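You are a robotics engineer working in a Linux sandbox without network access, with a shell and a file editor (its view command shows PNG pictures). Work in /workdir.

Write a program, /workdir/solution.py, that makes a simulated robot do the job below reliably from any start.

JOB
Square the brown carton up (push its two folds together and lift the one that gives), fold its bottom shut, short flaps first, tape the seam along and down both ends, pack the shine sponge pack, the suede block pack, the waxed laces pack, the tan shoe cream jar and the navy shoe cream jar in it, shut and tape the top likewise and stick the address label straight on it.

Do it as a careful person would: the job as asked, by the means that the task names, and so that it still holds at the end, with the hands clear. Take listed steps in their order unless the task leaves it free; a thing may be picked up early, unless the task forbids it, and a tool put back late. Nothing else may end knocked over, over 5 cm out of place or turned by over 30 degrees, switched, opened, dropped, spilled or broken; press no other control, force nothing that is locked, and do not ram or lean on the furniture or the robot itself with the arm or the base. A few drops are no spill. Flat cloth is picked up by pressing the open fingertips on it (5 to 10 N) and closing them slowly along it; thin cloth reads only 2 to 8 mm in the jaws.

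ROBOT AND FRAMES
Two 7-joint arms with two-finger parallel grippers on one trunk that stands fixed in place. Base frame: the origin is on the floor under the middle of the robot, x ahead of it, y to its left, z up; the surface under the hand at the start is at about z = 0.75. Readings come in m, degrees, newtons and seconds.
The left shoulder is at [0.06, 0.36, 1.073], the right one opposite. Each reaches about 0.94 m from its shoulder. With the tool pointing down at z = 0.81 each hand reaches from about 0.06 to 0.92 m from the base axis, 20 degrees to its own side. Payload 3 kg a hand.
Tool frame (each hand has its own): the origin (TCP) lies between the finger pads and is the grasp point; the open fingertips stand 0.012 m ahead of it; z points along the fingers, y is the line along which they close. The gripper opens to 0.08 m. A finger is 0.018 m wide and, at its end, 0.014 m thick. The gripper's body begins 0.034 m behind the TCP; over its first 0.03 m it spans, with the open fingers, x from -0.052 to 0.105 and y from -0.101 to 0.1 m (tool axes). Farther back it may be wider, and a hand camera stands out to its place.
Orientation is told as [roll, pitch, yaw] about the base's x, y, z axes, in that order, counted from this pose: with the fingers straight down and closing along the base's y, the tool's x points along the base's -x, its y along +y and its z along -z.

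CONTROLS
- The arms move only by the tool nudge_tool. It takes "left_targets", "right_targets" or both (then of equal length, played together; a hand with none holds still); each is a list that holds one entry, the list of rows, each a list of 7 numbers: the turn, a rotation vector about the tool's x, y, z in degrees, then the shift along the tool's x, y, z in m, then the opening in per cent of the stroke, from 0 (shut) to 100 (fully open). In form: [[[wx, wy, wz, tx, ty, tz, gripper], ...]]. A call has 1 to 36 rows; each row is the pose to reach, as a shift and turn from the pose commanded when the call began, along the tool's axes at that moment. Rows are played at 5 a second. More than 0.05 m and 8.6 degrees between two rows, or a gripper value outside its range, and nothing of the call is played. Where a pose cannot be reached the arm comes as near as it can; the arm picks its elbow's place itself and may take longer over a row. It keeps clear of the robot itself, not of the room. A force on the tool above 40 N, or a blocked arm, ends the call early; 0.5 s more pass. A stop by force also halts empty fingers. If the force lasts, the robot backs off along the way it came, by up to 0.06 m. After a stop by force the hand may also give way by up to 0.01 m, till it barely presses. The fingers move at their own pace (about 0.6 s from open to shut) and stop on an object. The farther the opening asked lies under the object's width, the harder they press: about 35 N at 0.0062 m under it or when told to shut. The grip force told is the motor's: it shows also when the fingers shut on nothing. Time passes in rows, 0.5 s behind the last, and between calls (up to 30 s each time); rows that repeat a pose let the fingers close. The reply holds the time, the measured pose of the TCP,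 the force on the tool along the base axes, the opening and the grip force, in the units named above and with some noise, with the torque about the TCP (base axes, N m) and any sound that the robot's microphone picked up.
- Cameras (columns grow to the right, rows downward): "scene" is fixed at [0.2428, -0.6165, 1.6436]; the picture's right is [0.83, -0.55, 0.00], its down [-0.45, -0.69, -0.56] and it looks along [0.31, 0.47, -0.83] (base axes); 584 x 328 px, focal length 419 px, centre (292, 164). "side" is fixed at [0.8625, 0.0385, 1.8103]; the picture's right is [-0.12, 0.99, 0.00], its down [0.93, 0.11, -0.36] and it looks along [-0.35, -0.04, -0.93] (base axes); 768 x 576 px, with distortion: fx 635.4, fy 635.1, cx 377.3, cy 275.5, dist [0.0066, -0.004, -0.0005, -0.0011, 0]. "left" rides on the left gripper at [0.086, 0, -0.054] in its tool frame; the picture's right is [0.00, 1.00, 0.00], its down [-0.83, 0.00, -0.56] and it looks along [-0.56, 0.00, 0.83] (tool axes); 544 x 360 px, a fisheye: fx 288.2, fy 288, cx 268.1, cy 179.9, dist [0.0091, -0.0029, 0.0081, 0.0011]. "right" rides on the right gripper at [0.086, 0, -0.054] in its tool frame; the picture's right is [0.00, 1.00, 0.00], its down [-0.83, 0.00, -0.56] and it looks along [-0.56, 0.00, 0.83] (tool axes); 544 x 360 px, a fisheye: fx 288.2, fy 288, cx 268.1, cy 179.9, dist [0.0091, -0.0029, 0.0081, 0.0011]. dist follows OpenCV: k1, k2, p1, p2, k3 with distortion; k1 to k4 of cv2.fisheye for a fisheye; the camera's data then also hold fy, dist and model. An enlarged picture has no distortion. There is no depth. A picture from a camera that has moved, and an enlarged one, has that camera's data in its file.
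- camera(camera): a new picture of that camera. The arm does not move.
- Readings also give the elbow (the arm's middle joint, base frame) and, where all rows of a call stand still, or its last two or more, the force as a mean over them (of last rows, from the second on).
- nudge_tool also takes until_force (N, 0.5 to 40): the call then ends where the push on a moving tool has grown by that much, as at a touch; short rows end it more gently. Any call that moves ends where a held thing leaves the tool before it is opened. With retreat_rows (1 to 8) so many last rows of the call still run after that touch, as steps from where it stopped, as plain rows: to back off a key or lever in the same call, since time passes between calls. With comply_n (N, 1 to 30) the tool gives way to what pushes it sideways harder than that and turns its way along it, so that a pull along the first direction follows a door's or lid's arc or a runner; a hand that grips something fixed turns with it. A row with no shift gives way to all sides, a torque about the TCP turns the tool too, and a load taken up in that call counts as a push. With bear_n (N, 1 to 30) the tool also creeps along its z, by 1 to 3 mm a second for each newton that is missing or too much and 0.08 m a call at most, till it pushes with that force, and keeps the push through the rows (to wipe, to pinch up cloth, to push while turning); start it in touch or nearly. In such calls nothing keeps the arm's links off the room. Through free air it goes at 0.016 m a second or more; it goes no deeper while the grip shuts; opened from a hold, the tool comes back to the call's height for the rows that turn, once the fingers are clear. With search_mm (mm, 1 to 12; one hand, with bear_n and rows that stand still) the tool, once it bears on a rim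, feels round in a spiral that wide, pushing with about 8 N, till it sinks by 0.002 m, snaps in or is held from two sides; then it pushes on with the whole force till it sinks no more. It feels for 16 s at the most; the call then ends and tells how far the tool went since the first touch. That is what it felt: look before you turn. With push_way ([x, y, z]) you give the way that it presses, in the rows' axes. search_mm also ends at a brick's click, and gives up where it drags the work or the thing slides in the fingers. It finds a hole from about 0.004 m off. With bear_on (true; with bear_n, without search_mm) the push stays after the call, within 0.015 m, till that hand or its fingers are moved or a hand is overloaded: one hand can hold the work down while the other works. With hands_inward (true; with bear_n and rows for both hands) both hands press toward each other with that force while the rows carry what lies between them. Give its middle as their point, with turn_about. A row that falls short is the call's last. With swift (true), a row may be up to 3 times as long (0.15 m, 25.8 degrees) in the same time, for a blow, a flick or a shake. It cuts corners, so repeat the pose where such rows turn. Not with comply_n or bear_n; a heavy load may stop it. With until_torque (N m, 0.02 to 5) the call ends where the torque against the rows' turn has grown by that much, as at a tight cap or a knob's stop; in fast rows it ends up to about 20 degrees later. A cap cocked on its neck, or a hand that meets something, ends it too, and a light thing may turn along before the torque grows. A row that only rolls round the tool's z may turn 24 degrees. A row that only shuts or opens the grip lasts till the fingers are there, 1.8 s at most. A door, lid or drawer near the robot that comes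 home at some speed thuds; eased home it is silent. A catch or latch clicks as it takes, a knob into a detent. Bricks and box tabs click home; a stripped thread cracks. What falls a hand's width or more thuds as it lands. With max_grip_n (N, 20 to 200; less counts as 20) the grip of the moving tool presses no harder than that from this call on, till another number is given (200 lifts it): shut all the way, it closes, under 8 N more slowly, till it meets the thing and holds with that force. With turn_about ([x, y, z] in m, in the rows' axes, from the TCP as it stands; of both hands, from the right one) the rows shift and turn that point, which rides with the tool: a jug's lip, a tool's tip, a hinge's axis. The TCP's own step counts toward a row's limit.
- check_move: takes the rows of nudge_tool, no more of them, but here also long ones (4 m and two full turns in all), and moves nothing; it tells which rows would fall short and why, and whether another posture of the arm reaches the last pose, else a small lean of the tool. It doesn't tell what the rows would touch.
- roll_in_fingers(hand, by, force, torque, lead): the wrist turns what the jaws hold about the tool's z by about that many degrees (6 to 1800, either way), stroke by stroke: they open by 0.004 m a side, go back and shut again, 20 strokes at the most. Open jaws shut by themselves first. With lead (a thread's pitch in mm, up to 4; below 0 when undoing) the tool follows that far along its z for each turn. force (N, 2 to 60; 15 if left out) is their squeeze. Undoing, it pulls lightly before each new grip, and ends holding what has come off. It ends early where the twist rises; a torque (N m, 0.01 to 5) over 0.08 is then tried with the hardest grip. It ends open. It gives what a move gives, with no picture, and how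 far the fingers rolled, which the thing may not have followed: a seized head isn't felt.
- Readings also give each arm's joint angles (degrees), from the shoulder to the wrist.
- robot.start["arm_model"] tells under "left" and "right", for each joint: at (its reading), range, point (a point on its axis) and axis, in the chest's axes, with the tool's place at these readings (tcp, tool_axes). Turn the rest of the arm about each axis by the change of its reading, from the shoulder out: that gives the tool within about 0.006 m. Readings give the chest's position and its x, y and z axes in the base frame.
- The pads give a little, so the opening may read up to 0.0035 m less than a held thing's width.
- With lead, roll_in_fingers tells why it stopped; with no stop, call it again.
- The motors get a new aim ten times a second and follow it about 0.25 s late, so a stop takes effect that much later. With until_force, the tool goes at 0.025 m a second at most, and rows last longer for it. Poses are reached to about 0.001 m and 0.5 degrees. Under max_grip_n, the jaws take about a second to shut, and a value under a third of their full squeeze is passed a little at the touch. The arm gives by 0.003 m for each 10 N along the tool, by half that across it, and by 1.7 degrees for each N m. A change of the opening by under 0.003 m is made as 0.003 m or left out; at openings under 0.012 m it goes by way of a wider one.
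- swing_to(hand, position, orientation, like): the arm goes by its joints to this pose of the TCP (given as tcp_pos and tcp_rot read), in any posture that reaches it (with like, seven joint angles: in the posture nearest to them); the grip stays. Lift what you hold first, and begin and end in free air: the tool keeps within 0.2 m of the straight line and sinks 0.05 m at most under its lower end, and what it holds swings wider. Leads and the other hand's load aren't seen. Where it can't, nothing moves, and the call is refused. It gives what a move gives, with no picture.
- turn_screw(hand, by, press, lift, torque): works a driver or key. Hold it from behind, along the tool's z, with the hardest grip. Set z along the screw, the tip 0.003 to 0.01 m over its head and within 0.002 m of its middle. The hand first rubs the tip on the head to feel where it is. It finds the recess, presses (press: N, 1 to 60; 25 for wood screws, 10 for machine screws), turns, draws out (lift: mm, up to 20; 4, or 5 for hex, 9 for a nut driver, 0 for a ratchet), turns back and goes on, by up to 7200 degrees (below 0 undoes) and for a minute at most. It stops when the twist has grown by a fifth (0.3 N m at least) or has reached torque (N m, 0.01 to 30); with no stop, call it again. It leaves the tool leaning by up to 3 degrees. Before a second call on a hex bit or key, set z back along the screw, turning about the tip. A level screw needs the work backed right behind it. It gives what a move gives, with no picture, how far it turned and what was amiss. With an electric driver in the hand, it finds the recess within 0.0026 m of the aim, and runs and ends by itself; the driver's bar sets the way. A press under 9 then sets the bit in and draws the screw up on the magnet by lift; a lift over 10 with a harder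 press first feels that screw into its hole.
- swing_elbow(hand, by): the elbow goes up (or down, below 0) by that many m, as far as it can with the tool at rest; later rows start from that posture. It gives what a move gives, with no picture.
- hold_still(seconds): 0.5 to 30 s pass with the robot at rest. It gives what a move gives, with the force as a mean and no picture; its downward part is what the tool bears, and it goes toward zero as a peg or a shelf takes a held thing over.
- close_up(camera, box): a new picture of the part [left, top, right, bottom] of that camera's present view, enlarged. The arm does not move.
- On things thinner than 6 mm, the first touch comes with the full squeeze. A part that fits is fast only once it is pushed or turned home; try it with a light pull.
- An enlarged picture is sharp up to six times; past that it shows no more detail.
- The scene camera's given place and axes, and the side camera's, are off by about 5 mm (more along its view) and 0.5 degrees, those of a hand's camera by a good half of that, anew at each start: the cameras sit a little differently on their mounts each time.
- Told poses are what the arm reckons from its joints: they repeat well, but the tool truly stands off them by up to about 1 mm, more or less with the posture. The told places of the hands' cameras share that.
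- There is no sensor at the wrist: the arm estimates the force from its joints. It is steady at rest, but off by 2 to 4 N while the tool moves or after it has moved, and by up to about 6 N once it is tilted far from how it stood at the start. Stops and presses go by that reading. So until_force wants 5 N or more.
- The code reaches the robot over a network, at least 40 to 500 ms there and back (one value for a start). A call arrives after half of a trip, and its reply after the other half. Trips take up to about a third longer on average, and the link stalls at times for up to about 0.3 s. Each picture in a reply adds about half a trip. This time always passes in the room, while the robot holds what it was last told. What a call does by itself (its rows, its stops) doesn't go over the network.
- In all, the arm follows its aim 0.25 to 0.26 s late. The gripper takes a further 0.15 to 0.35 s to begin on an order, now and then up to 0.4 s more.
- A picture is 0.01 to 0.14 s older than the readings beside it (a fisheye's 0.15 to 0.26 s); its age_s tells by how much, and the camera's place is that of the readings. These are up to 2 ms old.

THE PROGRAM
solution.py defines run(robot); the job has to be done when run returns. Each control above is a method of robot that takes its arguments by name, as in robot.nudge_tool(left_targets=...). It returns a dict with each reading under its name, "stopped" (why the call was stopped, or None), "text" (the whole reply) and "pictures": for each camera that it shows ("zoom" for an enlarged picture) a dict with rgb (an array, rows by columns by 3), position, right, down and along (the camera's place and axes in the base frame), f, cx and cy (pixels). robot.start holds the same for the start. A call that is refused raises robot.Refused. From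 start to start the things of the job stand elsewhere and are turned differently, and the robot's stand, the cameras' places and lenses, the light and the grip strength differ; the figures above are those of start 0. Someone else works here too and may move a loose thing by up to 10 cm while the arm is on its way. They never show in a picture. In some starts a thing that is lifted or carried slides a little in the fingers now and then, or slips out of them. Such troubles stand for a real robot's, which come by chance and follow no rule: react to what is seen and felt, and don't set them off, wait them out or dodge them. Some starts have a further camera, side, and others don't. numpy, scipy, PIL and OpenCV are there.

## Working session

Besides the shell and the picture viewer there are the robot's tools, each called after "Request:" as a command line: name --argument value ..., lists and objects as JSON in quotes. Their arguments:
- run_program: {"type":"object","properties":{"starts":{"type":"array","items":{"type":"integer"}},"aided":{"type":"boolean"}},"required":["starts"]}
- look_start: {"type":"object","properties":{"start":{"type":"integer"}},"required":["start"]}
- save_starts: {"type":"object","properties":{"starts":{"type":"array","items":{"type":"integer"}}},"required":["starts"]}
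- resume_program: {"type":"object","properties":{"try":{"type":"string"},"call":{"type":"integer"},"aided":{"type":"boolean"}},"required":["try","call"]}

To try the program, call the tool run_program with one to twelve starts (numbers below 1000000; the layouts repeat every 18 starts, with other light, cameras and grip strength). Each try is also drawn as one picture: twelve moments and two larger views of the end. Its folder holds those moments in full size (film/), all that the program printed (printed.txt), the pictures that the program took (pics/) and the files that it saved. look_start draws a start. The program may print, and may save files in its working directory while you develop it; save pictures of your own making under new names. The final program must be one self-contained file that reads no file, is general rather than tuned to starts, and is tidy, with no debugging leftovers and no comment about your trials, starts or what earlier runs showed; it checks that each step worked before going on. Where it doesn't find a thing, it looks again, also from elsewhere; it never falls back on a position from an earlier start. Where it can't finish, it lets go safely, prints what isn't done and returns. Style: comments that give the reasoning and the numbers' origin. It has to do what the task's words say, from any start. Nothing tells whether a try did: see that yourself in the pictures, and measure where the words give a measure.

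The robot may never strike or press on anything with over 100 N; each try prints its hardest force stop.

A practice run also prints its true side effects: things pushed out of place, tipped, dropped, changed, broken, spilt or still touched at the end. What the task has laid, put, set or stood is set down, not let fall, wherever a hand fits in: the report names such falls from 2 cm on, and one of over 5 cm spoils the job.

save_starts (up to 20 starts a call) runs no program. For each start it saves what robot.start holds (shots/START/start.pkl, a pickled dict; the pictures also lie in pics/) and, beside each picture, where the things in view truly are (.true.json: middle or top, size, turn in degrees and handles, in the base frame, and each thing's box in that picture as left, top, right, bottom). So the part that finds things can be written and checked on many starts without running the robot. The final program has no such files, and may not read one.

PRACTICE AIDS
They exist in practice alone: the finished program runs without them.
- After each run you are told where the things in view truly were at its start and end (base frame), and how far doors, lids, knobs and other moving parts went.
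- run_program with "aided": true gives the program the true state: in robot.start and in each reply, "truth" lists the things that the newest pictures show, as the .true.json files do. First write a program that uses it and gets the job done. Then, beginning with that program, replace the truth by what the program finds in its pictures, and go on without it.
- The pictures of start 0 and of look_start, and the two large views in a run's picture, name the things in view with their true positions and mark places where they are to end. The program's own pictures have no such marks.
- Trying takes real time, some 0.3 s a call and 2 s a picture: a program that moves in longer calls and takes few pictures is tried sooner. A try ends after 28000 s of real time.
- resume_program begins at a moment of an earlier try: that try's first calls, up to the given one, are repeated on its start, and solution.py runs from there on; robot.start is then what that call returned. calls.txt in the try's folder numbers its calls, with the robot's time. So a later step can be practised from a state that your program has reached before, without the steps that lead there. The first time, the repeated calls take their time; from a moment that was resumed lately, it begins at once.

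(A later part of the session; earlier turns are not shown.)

View /workdir/tmp/all_side.png

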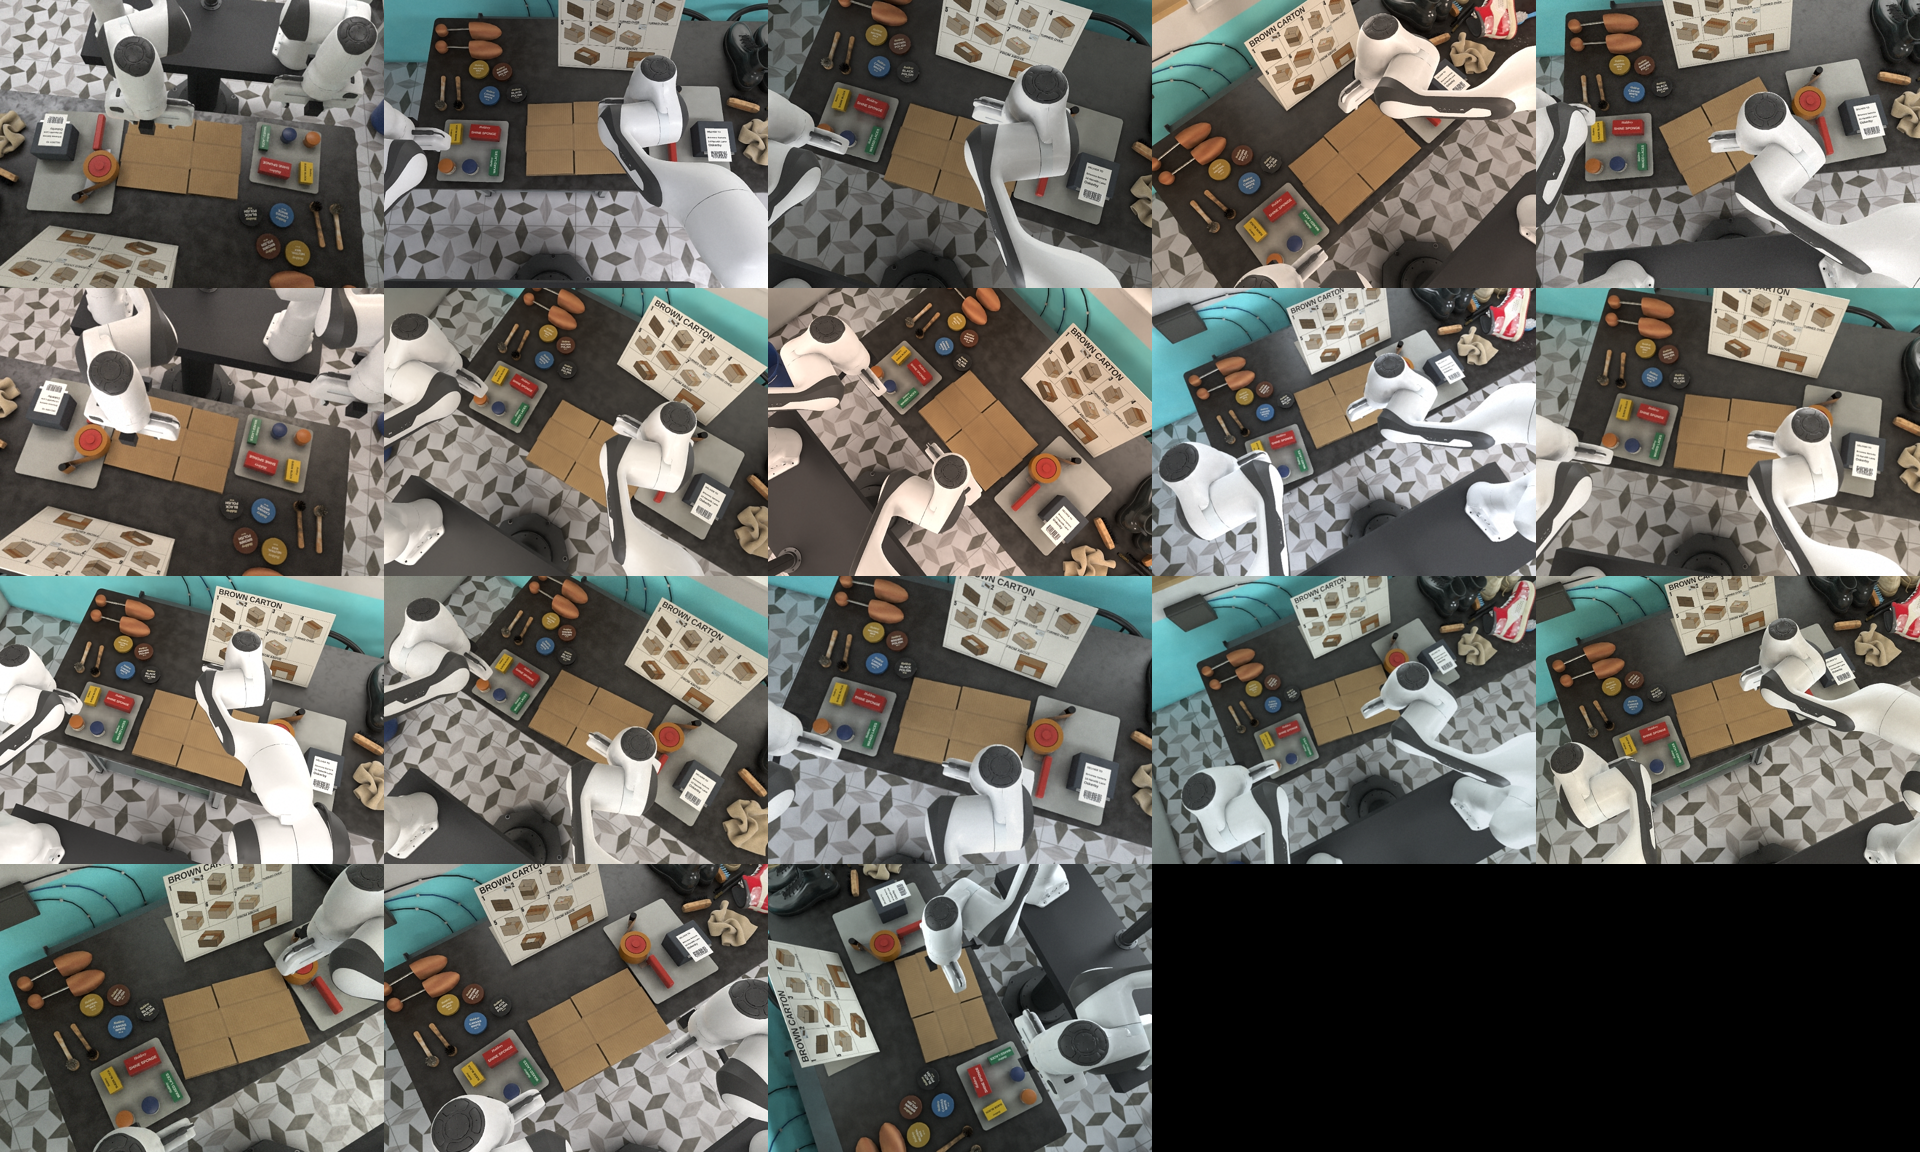

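View /workdir/tmp/all_scene.png

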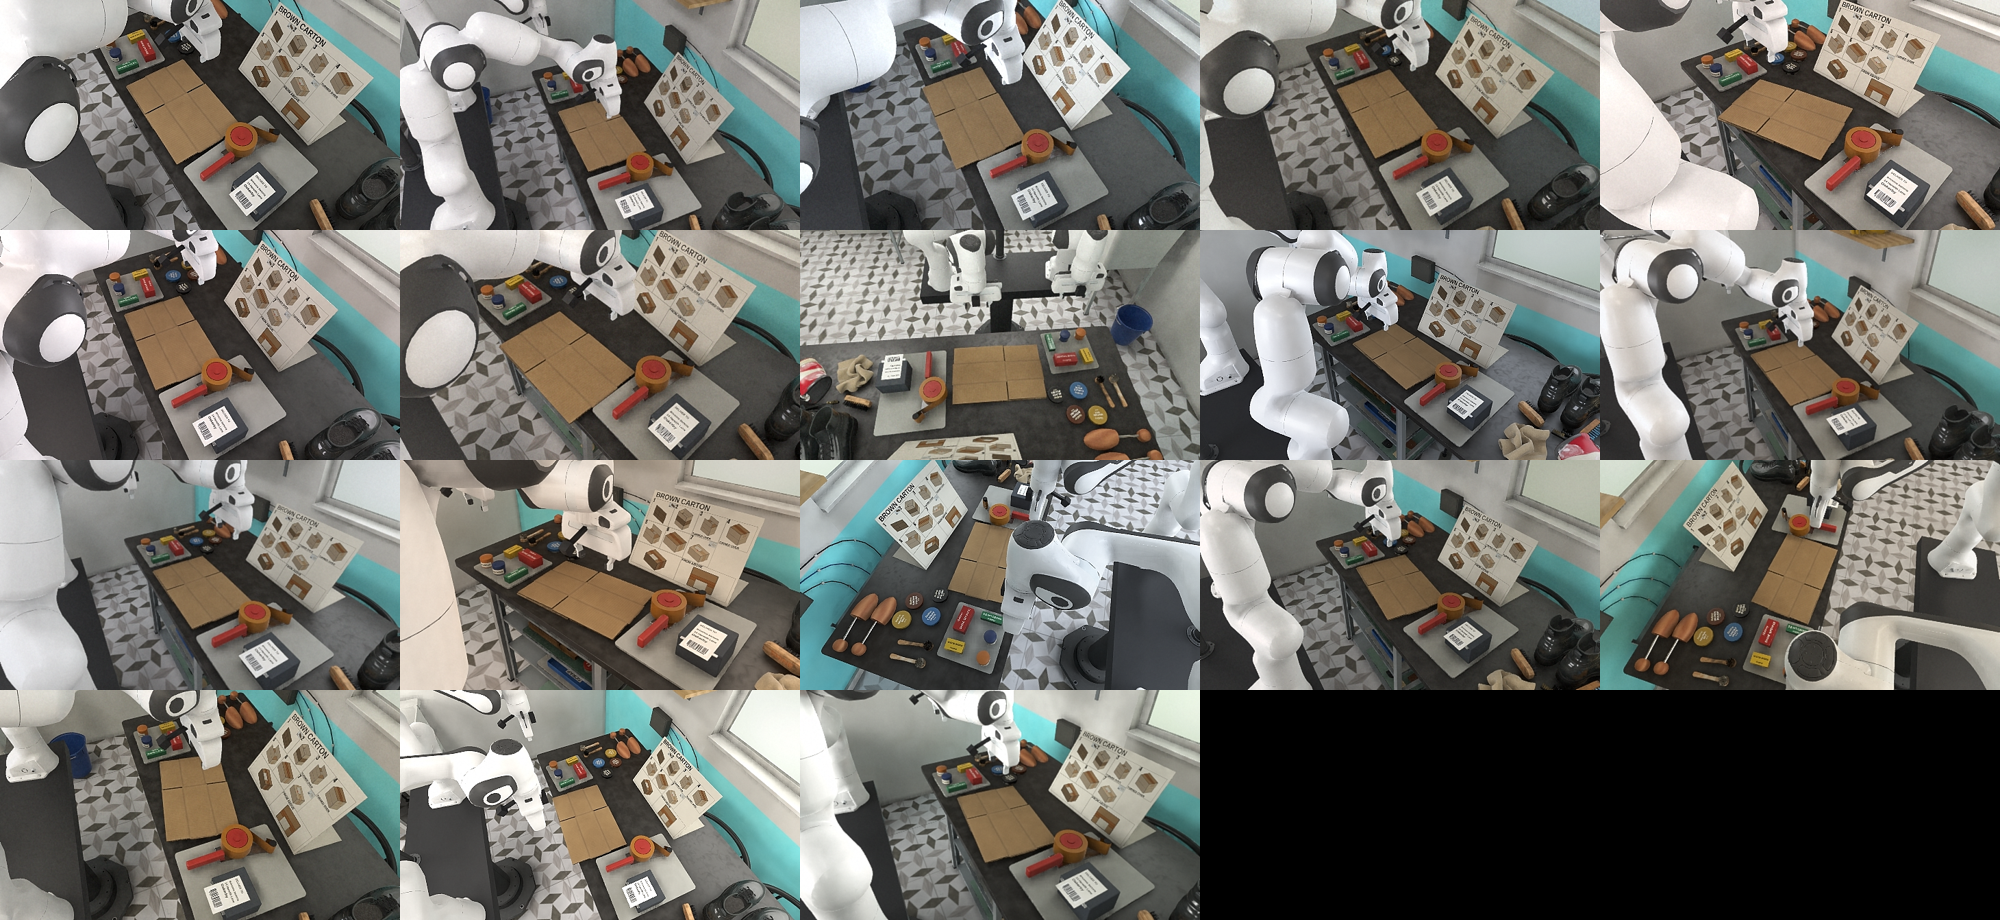

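```bash
cd /workdir; mkdir -p dev; cat > dev/base.py <<'E'
import math, time
import numpy as np
import cv2
from scipy.spatial.transform import Rotation as Rot
from PIL import Image

DOWN = np.diag([-1.0, 1.0, -1.0])
def V(*a): return np.array(a, float)
def unit(v):
    v = np.asarray(v, float); return v / np.linalg.norm(v)
def rot(axis, deg): return Rot.from_rotvec(unit(axis) * math.radians(deg)).as_matrix()
def rpy_to_R(rpy): return Rot.from_euler('xyz', rpy, degrees=True).as_matrix() @ DOWN
def R_to_rpy(R): return Rot.from_matrix(R @ DOWN.T).as_euler('xyz', degrees=True)
def frame(z, y):
    z = unit(z); y = np.asarray(y, float); y = unit(y - z * (y @ z))
    return np.column_stack([np.cross(y, z), y, z])
def look_R(along, right):
    """tool rotation so that camera looks along `along` with picture right `right`"""
    a = unit(along); r = np.asarray(right, float); r = unit(r - a * (r @ a)); d = np.cross(a, r)
    C = np.column_stack([r, d, a])
    Ct = np.column_stack([V(0, 1, 0), unit(V(-0.826, 0, -0.5635)), unit(V(-0.5635, 0, 0.826))])
    return C @ Ct.T
CAM_T = V(0.086, 0, -0.054)

class Bot:
    def __init__(s, robot):
        s.r = robot; s.last = robot.start; s.n = 0
        s.p = {}; s.R = {}; s.g = {}
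        for h in ('left', 'right'):
            s.sync(h); s.g[h] = min(100, s.last[h + '_grip_width'] / 0.0008)
    def sync(s, h):
        s.p[h] = V(*s.last[h + '_tcp_pos']); s.R[h] = rpy_to_R(s.last[h + '_tcp_rot'])
    def pos(s, h): return V(*s.last[h + '_tcp_pos'])
    def force(s, h): return V(*s.last[h + '_ft_force'])
    def show(s, tag=''):
        L = s.last
        print(f"[{s.n}] {tag} t={L.get('time')} stop={L.get('stopped')}")
        for h in ('left', 'right'):
            print('    ', h, L[h + '_tcp_pos'], L[h + '_tcp_rot'], 'F', L[h + '_ft_force'], 'T', L[h+'_torque'], 'w', L[h + '_grip_width'], L[h + '_grip_force'], 'q', L[h + '_joint angles'])
    def rows(s, h, path):
        out = []
        for p, R, g in path:
            out.append([float(x) for x in np.r_[np.degrees(Rot.from_matrix(s.R[h].T @ R).as_rotvec()), s.R[h].T @ (p - s.p[h]), g]])
        return out
    def play(s, paths, **kw):
        args = {h + '_targets': [s.rows(h, P)] for h, P in paths.items()}
        s.last = s.r.nudge_tool(**args, **kw); s.n += 1
        for h, P in paths.items():
            s.g[h] = P[-1][2]
            if s.last['stopped'] or 'bear_n' in kw or 'comply_n' in kw: s.sync(h)
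            else:
                s.p[h], s.R[h] = P[-1][0].copy(), P[-1][1].copy()
        return s.last
    def go(s, step=0.04, turn=7.0, hold=0, **kw):
        """kw: left=[(p,R,g),...] right=[...] waypoints (None keeps)"""
        ways = {h: kw.pop(h) for h in ('left', 'right') if h in kw}
        ways = {h: (w if isinstance(w, list) else [w]) for h, w in ways.items()}
        cur = {h: (s.p[h], s.R[h], s.g[h]) for h in ways}
        paths = {h: [] for h in ways}
        for i in range(max(len(w) for w in ways.values())):
            nxt = {}; n = 1
            for h, w in ways.items():
                q = w[min(i, len(w) - 1)]; q = tuple(q) + (None,) * (3 - len(q))
                nxt[h] = tuple(c if v is None else v for c, v in zip(cur[h], q))
                n = max(n, math.ceil(np.linalg.norm(nxt[h][0] - cur[h][0]) / step - 1e-6),
                        math.ceil(np.degrees(Rot.from_matrix(cur[h][1].T @ nxt[h][1]).magnitude()) / turn - 1e-6))
            for h in ways:
                rv = Rot.from_matrix(cur[h][1].T @ nxt[h][1]).as_rotvec()
                for k in range(1, n + 1):
                    paths[h].append((cur[h][0] + (nxt[h][0] - cur[h][0]) * k / n, cur[h][1] @ Rot.from_rotvec(rv * k / n).as_matrix(), nxt[h][2]))
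            cur = nxt
        for h in ways: paths[h] += [paths[h][-1]] * hold
        N = len(next(iter(paths.values())))
        for a in range(0, N, 36):
            r = s.play({h: P[a:a + 36] for h, P in paths.items()}, **kw)
            if r['stopped']: break
        return s.last
    def swing(s, h, p, R, like=None):
        kw = {} if like is None else {'like': [float(x) for x in like]}
        s.last = s.r.swing_to(hand=h, position=[float(x) for x in p], orientation=[float(x) for x in R_to_rpy(R)], **kw); s.n += 1
        s.p[h], s.R[h] = np.array(p, float), R.copy()
        if s.last['stopped']: s.sync(h)
        return s.last
    def pic(s, cam, name=None):
        r = s.r.camera(camera=cam); s.n += 1
        P = r['pictures'][cam]
        if name: Image.fromarray(P['rgb']).save(name + '.png')
        s.truth = r.get('truth')
        return P
    def zoom(s, cam, box, name=None):
        r = s.r.close_up(camera=cam, box=[int(x) for x in box]); s.n += 1
        P = r['pictures']['zoom']
        if name: Image.fromarray(P['rgb']).save(name + '.png')
        return P
    def look(s, h, target, along, dist, right=(0, 1, 0), **kw):
        R = look_R(along, right); p = V(*target) - unit(along) * dist - R @ CAM_T
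        return s.go(**{h: (p, R)}, **kw)
E
cat > dev/e1.py <<'E'
def run(robot):
    b = Bot(robot)
    print(robot.start.get('truth'))
    b.zoom('scene', [340, 0, 584, 190], 'z_sheet')
    b.zoom('scene', [280, 160, 420, 270], 'z_gun')
    b.zoom('scene', [320, 230, 430, 320], 'z_label')
    b.zoom('side', [130, 215, 260, 420], 'z_gun2')
    b.zoom('side', [50, 215, 180, 330], 'z_label2')
    r = b.go(right=(V(0.58,-0.15,1.1), None)); print(r['text']); print(r.keys())
    b.look('right', (0.88,-0.2,0.88), (0.8,0,-0.6), 0.4); b.show()
    b.pic('right','sheet_hand')
    b.zoom('right', [100,20,444,280], 'sheet_hand_z')
    b.look('right', (0.6,-0.3,0.79), (0.0,0,-1), 0.27); b.show()
    b.pic('right','gun_top')
    b.zoom('right', [130,0,410,360], 'gun_top_z')
    b.zoom('right', [180,220,340,360], 'gun_top_z2')
    b.look('right', (0.52,-0.466,0.83), (0.5,0,-0.8), 0.22); b.show()
    b.pic('right','label_hand')
    b.zoom('right', [150,80,390,280], 'label_hand_z')
E
cat dev/base.py dev/e1.py > solution.py
```

```text
(no output)
```

Request:
run_program --starts '[0]' --aided true

```text
start 0: the program ran to its end; ended at 15 s after 16 calls; force stops 0; side effects: none; picture: runs/002_start0/film.png
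truly, at the start (base frame, m): brown carton middle [0.531, 0.048, 0.752], turned -90.0 degrees; shine sponge pack middle [0.551, 0.28, 0.777], turned -97.0 degrees; brown carton inside top [0.487, 0.048, 0.838], turned -90.0 degrees; suede block pack middle [0.553, 0.385, 0.772], turned -1.0 degrees; waxed laces pack middle [0.443, 0.245, 0.77], turned -4.0 degrees; tan shoe cream jar middle [0.434, 0.404, 0.779], turned -94.0 degrees; navy shoe cream jar middle [0.428, 0.324, 0.779], turned -94.0 degrees; address label middle [0.522, -0.466, 0.834], turned -86.0 degrees; order board middle [0.496, 0.324, 0.754], turned -94.0 degrees; brown carton back wall middle [0.532, -0.122, 0.762], turned to 178.0 degrees (shut 90.0, open 0.0); brown carton back top flap middle [0.626, -0.121, 0.762], turned to 0.0 degrees (shut 90.0, open 0.0); brown carton back bottom flap middle [0.438, -0.122, 0.762], turned to 0.0 degrees (shut 90.0, open 0.0); red tape gun middle [0.585, -0.304, 0.788], turned 4.0 degrees; brown carton front top flap middle [0.625, 0.049, 0.752], turned to 0.0 degrees (shut 90.0, open 0.0); brown carton left bottom flap middle [0.441, 0.083, 0.759], turned to 0.0 degrees (shut 90.0, open 0.0); brown carton left wall middle [0.531, 0.083, 0.759], turned to 2.0 degrees (shut 90.0, open 0.0)
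truly, at the end (base frame, m): brown carton middle [0.531, 0.048, 0.752], turned -90.0 degrees; shine sponge pack middle [0.551, 0.28, 0.777], turned -97.0 degrees; brown carton inside top [0.487, 0.048, 0.838], turned -90.0 degrees; suede block pack middle [0.553, 0.385, 0.772], turned -1.0 degrees; waxed laces pack middle [0.443, 0.245, 0.77], turned -4.0 degrees; tan shoe cream jar middle [0.434, 0.404, 0.779], turned -94.0 degrees; navy shoe cream jar middle [0.428, 0.324, 0.779], turned -94.0 degrees; address label middle [0.522, -0.466, 0.834], turned -86.0 degrees; label feeder middle [0.548, -0.464, 0.796], turned -86.0 degrees; tape gun board middle [0.592, -0.389, 0.754], turned -86.0 degrees; red tape gun middle [0.585, -0.304, 0.788], turned 4.0 degrees; beige rag middle [0.542, -0.669, 0.767], its own corners [[0.553, -0.675, 0.753], [0.625, -0.716, 0.753], [0.474, -0.772, 0.757], [0.47, -0.629, 0.753]], 38% lying open; order board middle [0.496, 0.324, 0.754], turned -94.0 degrees; black-bristled shoe brush middle [0.681, -0.631, 0.768], turned -108.0 degrees; brown carton left bottom flap middle [0.441, 0.083, 0.759], turned to 0.0 degrees (shut 90.0, open 0.0); brown carton right bottom flap middle [0.442, -0.157, 0.755], turned to -0.0 degrees (shut 90.0, open 0.0)
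truly, parts that move: brown carton back wall turns from 90 (shut) to 0 (open) degrees: 178 at the start, 178 to 178 on the way, 178 at the end; brown carton back top flap turns from 90 (shut) to 0 (open) degrees: 0 at the start, 0 to 0 on the way, 0 at the end; brown carton back bottom flap turns from 90 (shut) to 0 (open) degrees: 0 at the start, 0 to 0 on the way, 0 at the end; brown carton front top flap turns from 90 (shut) to 0 (open) degrees: 0 at the start, 0 to 0 on the way, 0 at the end; brown carton left bottom flap turns from 90 (shut) to 0 (open) degrees: 0 at the start, 0 to 0 on the way, 0 at the end; brown carton left wall turns from 90 (shut) to 0 (open) degrees: 2 at the start, 2 to 2 on the way, 2 at the end; brown carton right wall turns from 90 (shut) to 0 (open) degrees: 2 at the start, 2 to 2 on the way, 2 at the end; brown carton right bottom flap turns from 90 (shut) to 0 (open) degrees: -0 at the start, -0 to -0 on the way, -0 at the end
eft bottom flap', 'centre': [0.441, 0.083, 0.759], 'handles': [[0.407, 0.056, 0.76]], 'moves': 'turns', 'axis': [0.0, -1.0, 0.03], 'pivot': [0.485, 0.083, 0.759], 'now': 0.0, 'shut_open': [90.0, 0.0]}, {'name': 'brown carton left wall', 'centre': [0.531, 0.083, 0.759], 'moves': 'turns', 'axis': [-1.0, 0.0, 0.0], 'pivot': [0.532, -0.002, 0.76], 'now': 2.0, 'shut_open': [90.0, 0.0]}]
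time: 4.5
left_tcp_pos: [0.4587, 0.285, 1.065]
left_tcp_rot: [0.0, -0.1, -0.1]
left_ft_force: [-0.2, 0.5, 0.0]
left_torque: [-0.11, 0.1, -0.03]
left_grip_width: 0.08
left_grip_force: 0.0
left_joint angles: [4.6, -24.5, 5.8, 144.8, 2.8, 59.6, 8.4]
left_elbow: [0.003, 0.356, 1.395]
right_tcp_pos: [0.5793, -0.1496, 1.1]
right_tcp_rot: [0.2, 0.1, 0.0]
right_ft_force: [2.1, -0.5, 1.3]
right_torque: [-0.01, 0.33, 0.01]
right_grip_width: 0.08
right_grip_force: 0.0
right_joint angles: [20.5, 1.0, 1.5, 113.0, 0.2, 66.1, 21.9]
right_elbow: [0.1421, -0.3272, 1.388]
right joints allow a turn about the tool's z of: [90.0, -230.0]
chest position: [0.0, 0.0003, 1.0729]
chest axes: [[1.0, 0.0, 0.0], [0.0, 1.0, -0.0002], [0.0, 0.0002, 1.0]]
dict_keys(['stopped', 'text', 'time', 'left_tcp_pos', 'left_tcp_rot', 'left_ft_force', 'left_torque', 'left_grip_width', 'left_grip_force', 'left_joint angles', 'left_elbow', 'right_tcp_pos', 'right_tcp_rot', 'right_ft_force', 'right_torque', 'right_grip_width', 'right_grip_force', 'right_joint angles', 'right_elbow', "right joints allow a turn about the tool's z of", 'chest position', 'chest axes', 'truth', 'pictures'])
[7]  t=6.0 stop=None
     left [0.4586, 0.285, 1.065] [0.0, -0.1, -0.1] F [-0.2, 0.3, 0.2] T [0.09, 0.04, -0.02] w 0.08 0.0 q [4.5, -24.5, 5.8, 144.8, 2.8, 59.6, 8.3]
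     right [0.6586, -0.2002, 1.0969] [0.2, -18.8, 0.0] F [0.4, 0.3, 2.1] T [-0.16, 0.31, -0.07] w 0.08 0.1 q [17.3, 2.7, -1.5, 117.0, -7.1, 42.3, 20.2]
[10]  t=10.0 stop=None
     left [0.459, 0.2848, 1.0649] [0.0, -0.1, -0.1] F [0.2, 0.3, 0.7] T [-0.07, 0.12, -0.18] w 0.08 0.2 q [4.5, -24.5, 5.8, 144.8, 2.8, 59.6, 8.3]
     right [0.6406, -0.3, 0.9666] [-0.2, 34.1, 0.0] F [0.0, -0.8, -1.7] T [0.11, -0.11, -0.19] w 0.08 0.1 q [7.9, 34.4, -3.9, 82.5, 4.3, 97.3, 3.2]
[14]  t=14.0 stop=None
     left [0.459, 0.285, 1.0646] [0.0, 0.0, -0.1] F [0.7, 0.9, 0.2] T [-0.12, 0.21, 0.07] w 0.08 0.1 q [4.6, -24.5, 5.8, 144.8, 2.8, 59.6, 8.3]
     right [0.4865, -0.466, 0.9585] [0.2, 2.2, 0.2] F [2.1, -1.1, 0.4] T [0.11, 0.39, -0.15] w 0.08 0.1 q [-0.9, -7.9, -13.0, 145.4, -3.0, 44.5, -11.9]
```

```bash
cd /workdir; ls runs/002_start0 runs/002_start0/*/; cat runs/002_start0/calls.txt | cut -c1-200
```

```text
runs/002_start0:
calls.txt
film
film.png
gun_top.png
gun_top_z.png
gun_top_z2.png
label_hand.png
label_hand_z.png
pics
printed.txt
sheet_hand.png
sheet_hand_z.png
solution.py
z_gun.png
z_gun2.png
z_label.png
z_label2.png
z_sheet.png

runs/002_start0/film/:
00_0s.png
01_0s.png
02_6s.png
03_6s.png
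04_6s.png
05_6s.png
06_12s.png
07_12s.png
08_12s.png
09_12s.png
10_15s.png
11_15s.png

runs/002_start0/pics/:
000_left.json
000_left.png
000_right.json
000_right.png
000_scene.json
000_scene.png
000_side.json
000_side.png
001_zoom.json
001_zoom.png
002_zoom.json
002_zoom.png
003_zoom.json
003_zoom.png
004_zoom.json
004_zoom.png
005_zoom.json
005_zoom.png
009_right.json
009_right.png
010_zoom.json
010_zoom.png
012_right.json
012_right.png
013_zoom.json
013_zoom.png
014_zoom.json
014_zoom.png
017_right.json
017_right.png
018_zoom.json
018_zoom.png
1 0.3 s close_up
2 0.8 s close_up
3 1.4 s close_up
4 2.0 s close_up
5 2.8 s close_up
6 4.5 s nudge_tool
7 6.0 s nudge_tool
8 6.5 s camera
9 7.0 s close_up
10 10.0 s nudge_tool
11 10.3 s camera
12 10.9 s close_up
13 11.7 s close_up
14 14.0 s nudge_tool
15 14.3 s camera
16 14.9 s close_up
```

View /workdir/runs/002_start0/sheet_hand_z.png

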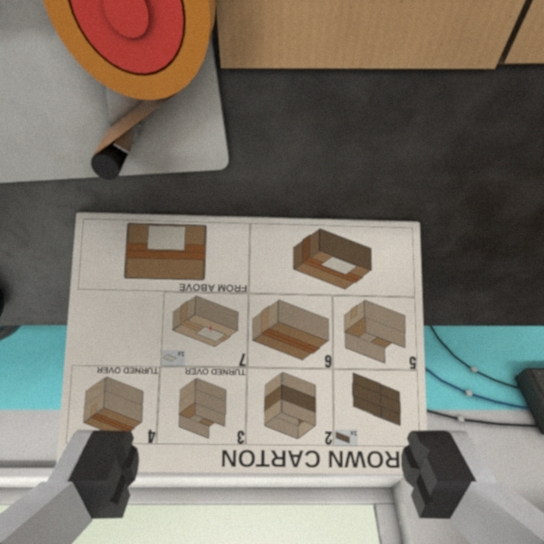

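View /workdir/runs/002_start0/z_sheet.png

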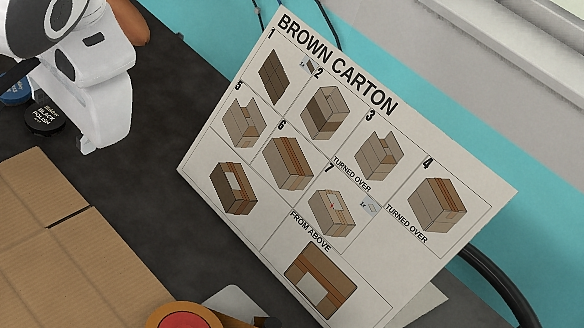

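View /workdir/runs/002_start0/z_gun.png

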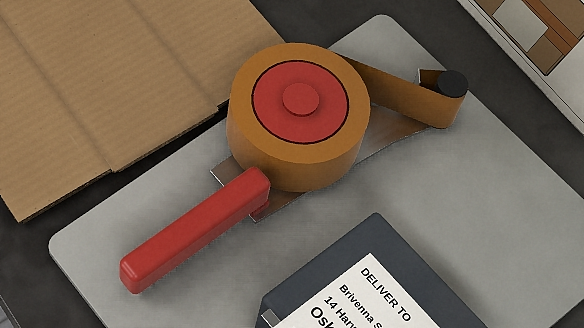

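View /workdir/runs/002_start0/gun_top_z.png

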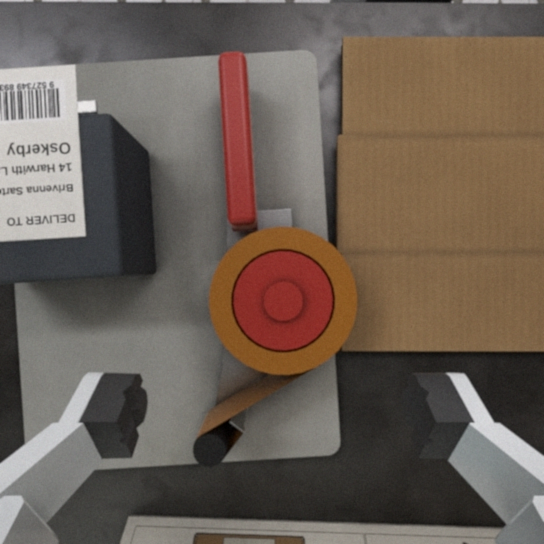

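View /workdir/runs/002_start0/label_hand_z.png

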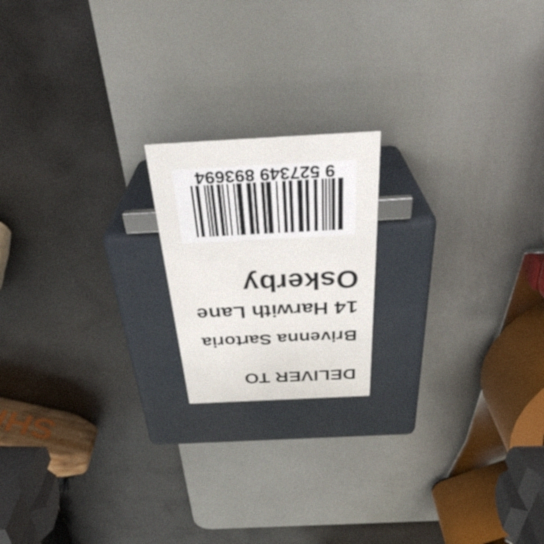

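```bash
cd /workdir; cat > dev/e2.py <<'E'
def run(robot):
    b = Bot(robot)
    b.go(right=(V(0.58,-0.15,1.1), None))
    b.look('right', (0.90,-0.2,0.88), (0.8,0,-0.6), 0.36); b.show()
    b.pic('right','sheet_hand')
    for i,(x,y) in enumerate([(150,110),(260,110),(150,180),(260,180)]):
        b.zoom('right', [x,y,x+130,y+100], f'sheet{i}')
    b.look('right', (0.70,-0.32,0.79), (0.0,0,-1), 0.2); b.show()
    b.pic('right','head_top')
    b.zoom('right', [190,100,350,260], 'head_top_z')
    b.go(right=(V(0.65,-0.2,1.0), None))
    b.look('right', (0.70,-0.32,0.79), (0.0,-0.8,-0.6), 0.22, right=(1,0,0)); b.show()
    b.pic('right','head_side')
    b.zoom('right', [190,100,350,260], 'head_side_z')
    b.zoom('right', [50,0,400,300], 'head_side_z2')
    b.go(right=(V(0.6,-0.2,1.05), DOWN))
    b.look('right', (0.5,-0.242,0.76), (0.8,0,-0.6), 0.25); b.show()
    b.pic('right','fold_r')
    b.zoom('right', [200,60,340,200], 'fold_r_z')
    b.look('left', (0.5,0.168,0.76), (0.8,0,-0.6), 0.25); b.show()
    b.pic('left','fold_l')
    b.zoom('left', [200,60,340,200], 'fold_l_z')
    b.zoom('scene', [345, 235, 400, 275], 'z_label')
    b.zoom('scene', [300, 250, 380, 310], 'z_label2')
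E
cat dev/base.py dev/e2.py > solution.py
```

```text
(no output)
```

Request:
run_program --starts '[0]' --aided true

```text
start 0: the program ran to its end; ended at 30 s after 24 calls; force stops 0; side effects: none; picture: runs/003_start0/film.png
truly, at the start (base frame, m): brown carton middle [0.531, 0.048, 0.752], turned -90.0 degrees; shine sponge pack middle [0.551, 0.28, 0.777], turned -97.0 degrees; brown carton inside top [0.487, 0.048, 0.838], turned -90.0 degrees; suede block pack middle [0.553, 0.385, 0.772], turned -1.0 degrees; waxed laces pack middle [0.443, 0.245, 0.77], turned -4.0 degrees; tan shoe cream jar middle [0.434, 0.404, 0.779], turned -94.0 degrees; navy shoe cream jar middle [0.428, 0.324, 0.779], turned -94.0 degrees; address label middle [0.522, -0.466, 0.834], turned -86.0 degrees; order board middle [0.496, 0.324, 0.754], turned -94.0 degrees; brown carton back wall middle [0.532, -0.122, 0.762], turned to 178.0 degrees (shut 90.0, open 0.0); brown carton back top flap middle [0.626, -0.121, 0.762], turned to 0.0 degrees (shut 90.0, open 0.0); brown carton back bottom flap middle [0.438, -0.122, 0.762], turned to 0.0 degrees (shut 90.0, open 0.0); red tape gun middle [0.585, -0.304, 0.788], turned 4.0 degrees; brown carton front top flap middle [0.625, 0.049, 0.752], turned to 0.0 degrees (shut 90.0, open 0.0); brown carton left bottom flap middle [0.441, 0.083, 0.759], turned to 0.0 degrees (shut 90.0, open 0.0); brown carton left wall middle [0.531, 0.083, 0.759], turned to 2.0 degrees (shut 90.0, open 0.0)
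truly, at the end (base frame, m): brown carton middle [0.531, 0.048, 0.752], turned -90.0 degrees; shine sponge pack middle [0.551, 0.28, 0.777], turned -97.0 degrees; brown carton inside top [0.487, 0.048, 0.838], turned -90.0 degrees; suede block pack middle [0.553, 0.385, 0.772], turned -1.0 degrees; waxed laces pack middle [0.443, 0.245, 0.77], turned -4.0 degrees; tan shoe cream jar middle [0.434, 0.404, 0.779], turned -94.0 degrees; navy shoe cream jar middle [0.428, 0.324, 0.779], turned -94.0 degrees; address label middle [0.522, -0.466, 0.834], turned -86.0 degrees; brown carton right bottom flap middle [0.442, -0.157, 0.755], turned to -0.0 degrees (shut 90.0, open 0.0); brown carton left bottom flap middle [0.441, 0.083, 0.759], turned to 0.0 degrees (shut 90.0, open 0.0); brown carton back bottom flap middle [0.438, -0.122, 0.762], turned to 0.0 degrees (shut 90.0, open 0.0); brown carton front bottom flap middle [0.438, 0.048, 0.752], turned to 0.0 degrees (shut 90.0, open 0.0); brown carton left wall middle [0.531, 0.083, 0.759], turned to 2.0 degrees (shut 90.0, open 0.0); brown carton back wall middle [0.532, -0.122, 0.762], turned to 178.0 degrees (shut 90.0, open 0.0); order board middle [0.496, 0.324, 0.754], turned -94.0 degrees; red tape gun middle [0.585, -0.304, 0.788], turned 4.0 degrees
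truly, parts that move: brown carton back wall turns from 90 (shut) to 0 (open) degrees: 178 at the start, 178 to 178 on the way, 178 at the end; brown carton back top flap turns from 90 (shut) to 0 (open) degrees: 0 at the start, 0 to 0 on the way, 0 at the end; brown carton back bottom flap turns from 90 (shut) to 0 (open) degrees: 0 at the start, 0 to 0 on the way, 0 at the end; brown carton front top flap turns from 90 (shut) to 0 (open) degrees: 0 at the start, 0 to 0 on the way, 0 at the end; brown carton left bottom flap turns from 90 (shut) to 0 (open) degrees: 0 at the start, 0 to 0 on the way, 0 at the end; brown carton left wall turns from 90 (shut) to 0 (open) degrees: 2 at the start, 2 to 2 on the way, 2 at the end; brown carton right wall turns from 90 (shut) to 0 (open) degrees: 2 at the start, 2 to 2 on the way, 2 at the end; brown carton right bottom flap turns from 90 (shut) to 0 (open) degrees: -0 at the start, -0 to -0 on the way, -0 at the end
[2]  t=2.8 stop=None
     left [0.4586, 0.285, 1.065] [0.0, -0.1, -0.1] F [-0.1, 0.3, 0.9] T [0.12, -0.08, -0.19] w 0.08 0.0 q [4.5, -24.5, 5.8, 144.8, 2.8, 59.6, 8.4]
     right [0.7109, -0.1996, 1.073] [0.0, -18.5, 0.1] F [2.7, 0.8, 2.8] T [-0.15, 0.48, -0.04] w 0.08 0.1 q [16.5, 12.6, -2.1, 107.4, -6.1, 42.2, 18.4]
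[8]  t=8.5 stop=None
     left [0.4586, 0.2849, 1.0651] [0.0, -0.1, -0.1] F [-0.3, 1.7, 2.1] T [-0.08, 0.0, -0.12] w 0.08 0.2 q [4.6, -24.5, 5.8, 144.8, 2.8, 59.6, 8.4]
     right [0.7394, -0.3167, 0.9026] [0.3, 32.4, 0.1] F [0.1, -2.1, -0.6] T [0.21, 0.08, -0.22] w 0.08 0.1 q [3.3, 73.1, -1.6, 23.4, 3.5, 115.8, 3.1]
[12]  t=15.8 stop=None
     left [0.4588, 0.2847, 1.0649] [0.0, -0.1, -0.1] F [0.4, 0.1, 0.6] T [0.08, 0.27, 0.09] w 0.08 0.0 q [4.5, -24.5, 5.8, 144.8, 2.8, 59.6, 8.4]
     right [0.6985, -0.2393, 0.9028] [1.9, -18.8, -90.6] F [2.5, -2.9, 1.0] T [0.3, 0.35, -0.08] w 0.08 0.1 q [33.5, 32.4, -21.3, 101.5, -9.5, 51.6, 111.4]
[17]  t=24.0 stop=None
     left [0.4589, 0.2848, 1.0649] [0.0, -0.1, -0.1] F [0.3, 0.8, 0.6] T [-0.03, 0.22, 0.08] w 0.08 0.1 q [4.5, -24.5, 5.8, 144.8, 2.8, 59.6, 8.4]
     right [0.3972, -0.2382, 0.8823] [0.2, -20.4, -0.1] F [2.5, 0.1, 1.9] T [-0.03, 0.34, 0.03] w 0.08 0.0 q [-12.4, -10.1, 22.3, 169.5, -58.1, -0.5, 68.5]
[20]  t=27.6 stop=None
     left [0.3981, 0.1678, 0.8868] [0.3, -18.8, 0.0] F [-2.4, 2.7, 1.1] T [-0.25, 0.0, -0.01] w 0.08 0.1 q [-17.7, -10.8, 47.6, 166.9, -22.5, 4.6, 52.8]
     right [0.3974, -0.2381, 0.8821] [0.2, -20.3, -0.1] F [2.4, -0.6, 1.6] T [0.05, 0.34, 0.04] w 0.08 0.1 q [-12.4, -9.9, 22.3, 169.4, -58.1, -0.4, 68.5]
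```

```bash
cd /workdir; cat > dev/mont.py <<'E'
import sys
from PIL import Image, ImageDraw
def mont(out, files, cols=2, w=None):
    ims=[Image.open(f).convert('RGB') for f in files]
    if w: ims=[im.resize((w,int(im.height*w/im.width)), Image.LANCZOS) for im in ims]
    W=max(i.width for i in ims); H=max(i.height for i in ims)
    rows=(len(ims)+cols-1)//cols
    S=Image.new('RGB',(W*cols,H*rows))
    for i,im in enumerate(ims):
        ImageDraw.Draw(im).text((3,3),files[i].split('/')[-1],fill=(255,255,0))
        S.paste(im,((i%cols)*W,(i//cols)*H))
    S.save(out)
if __name__=='__main__':
    mont('/workdir/tmp/m.png' if not sys.argv[1].endswith('png') else sys.argv[1], sys.argv[4:], int(sys.argv[2]), int(sys.argv[3]) or None)
E
R=runs/003_start0; python3 dev/mont.py tmp/a.png 2 800 $R/sheet[0-3].png; python3 -c "
from PIL import Image
Image.open('tmp/a.png').rotate(180).save('tmp/a.png')"; python3 dev/mont.py tmp/b.png 3 0 $R/head_top_z.png $R/head_side_z.png $R/head_side_z2.png $R/fold_r_z.png $R/fold_l_z.png $R/z_label2.png
```

```text
(no output)
```

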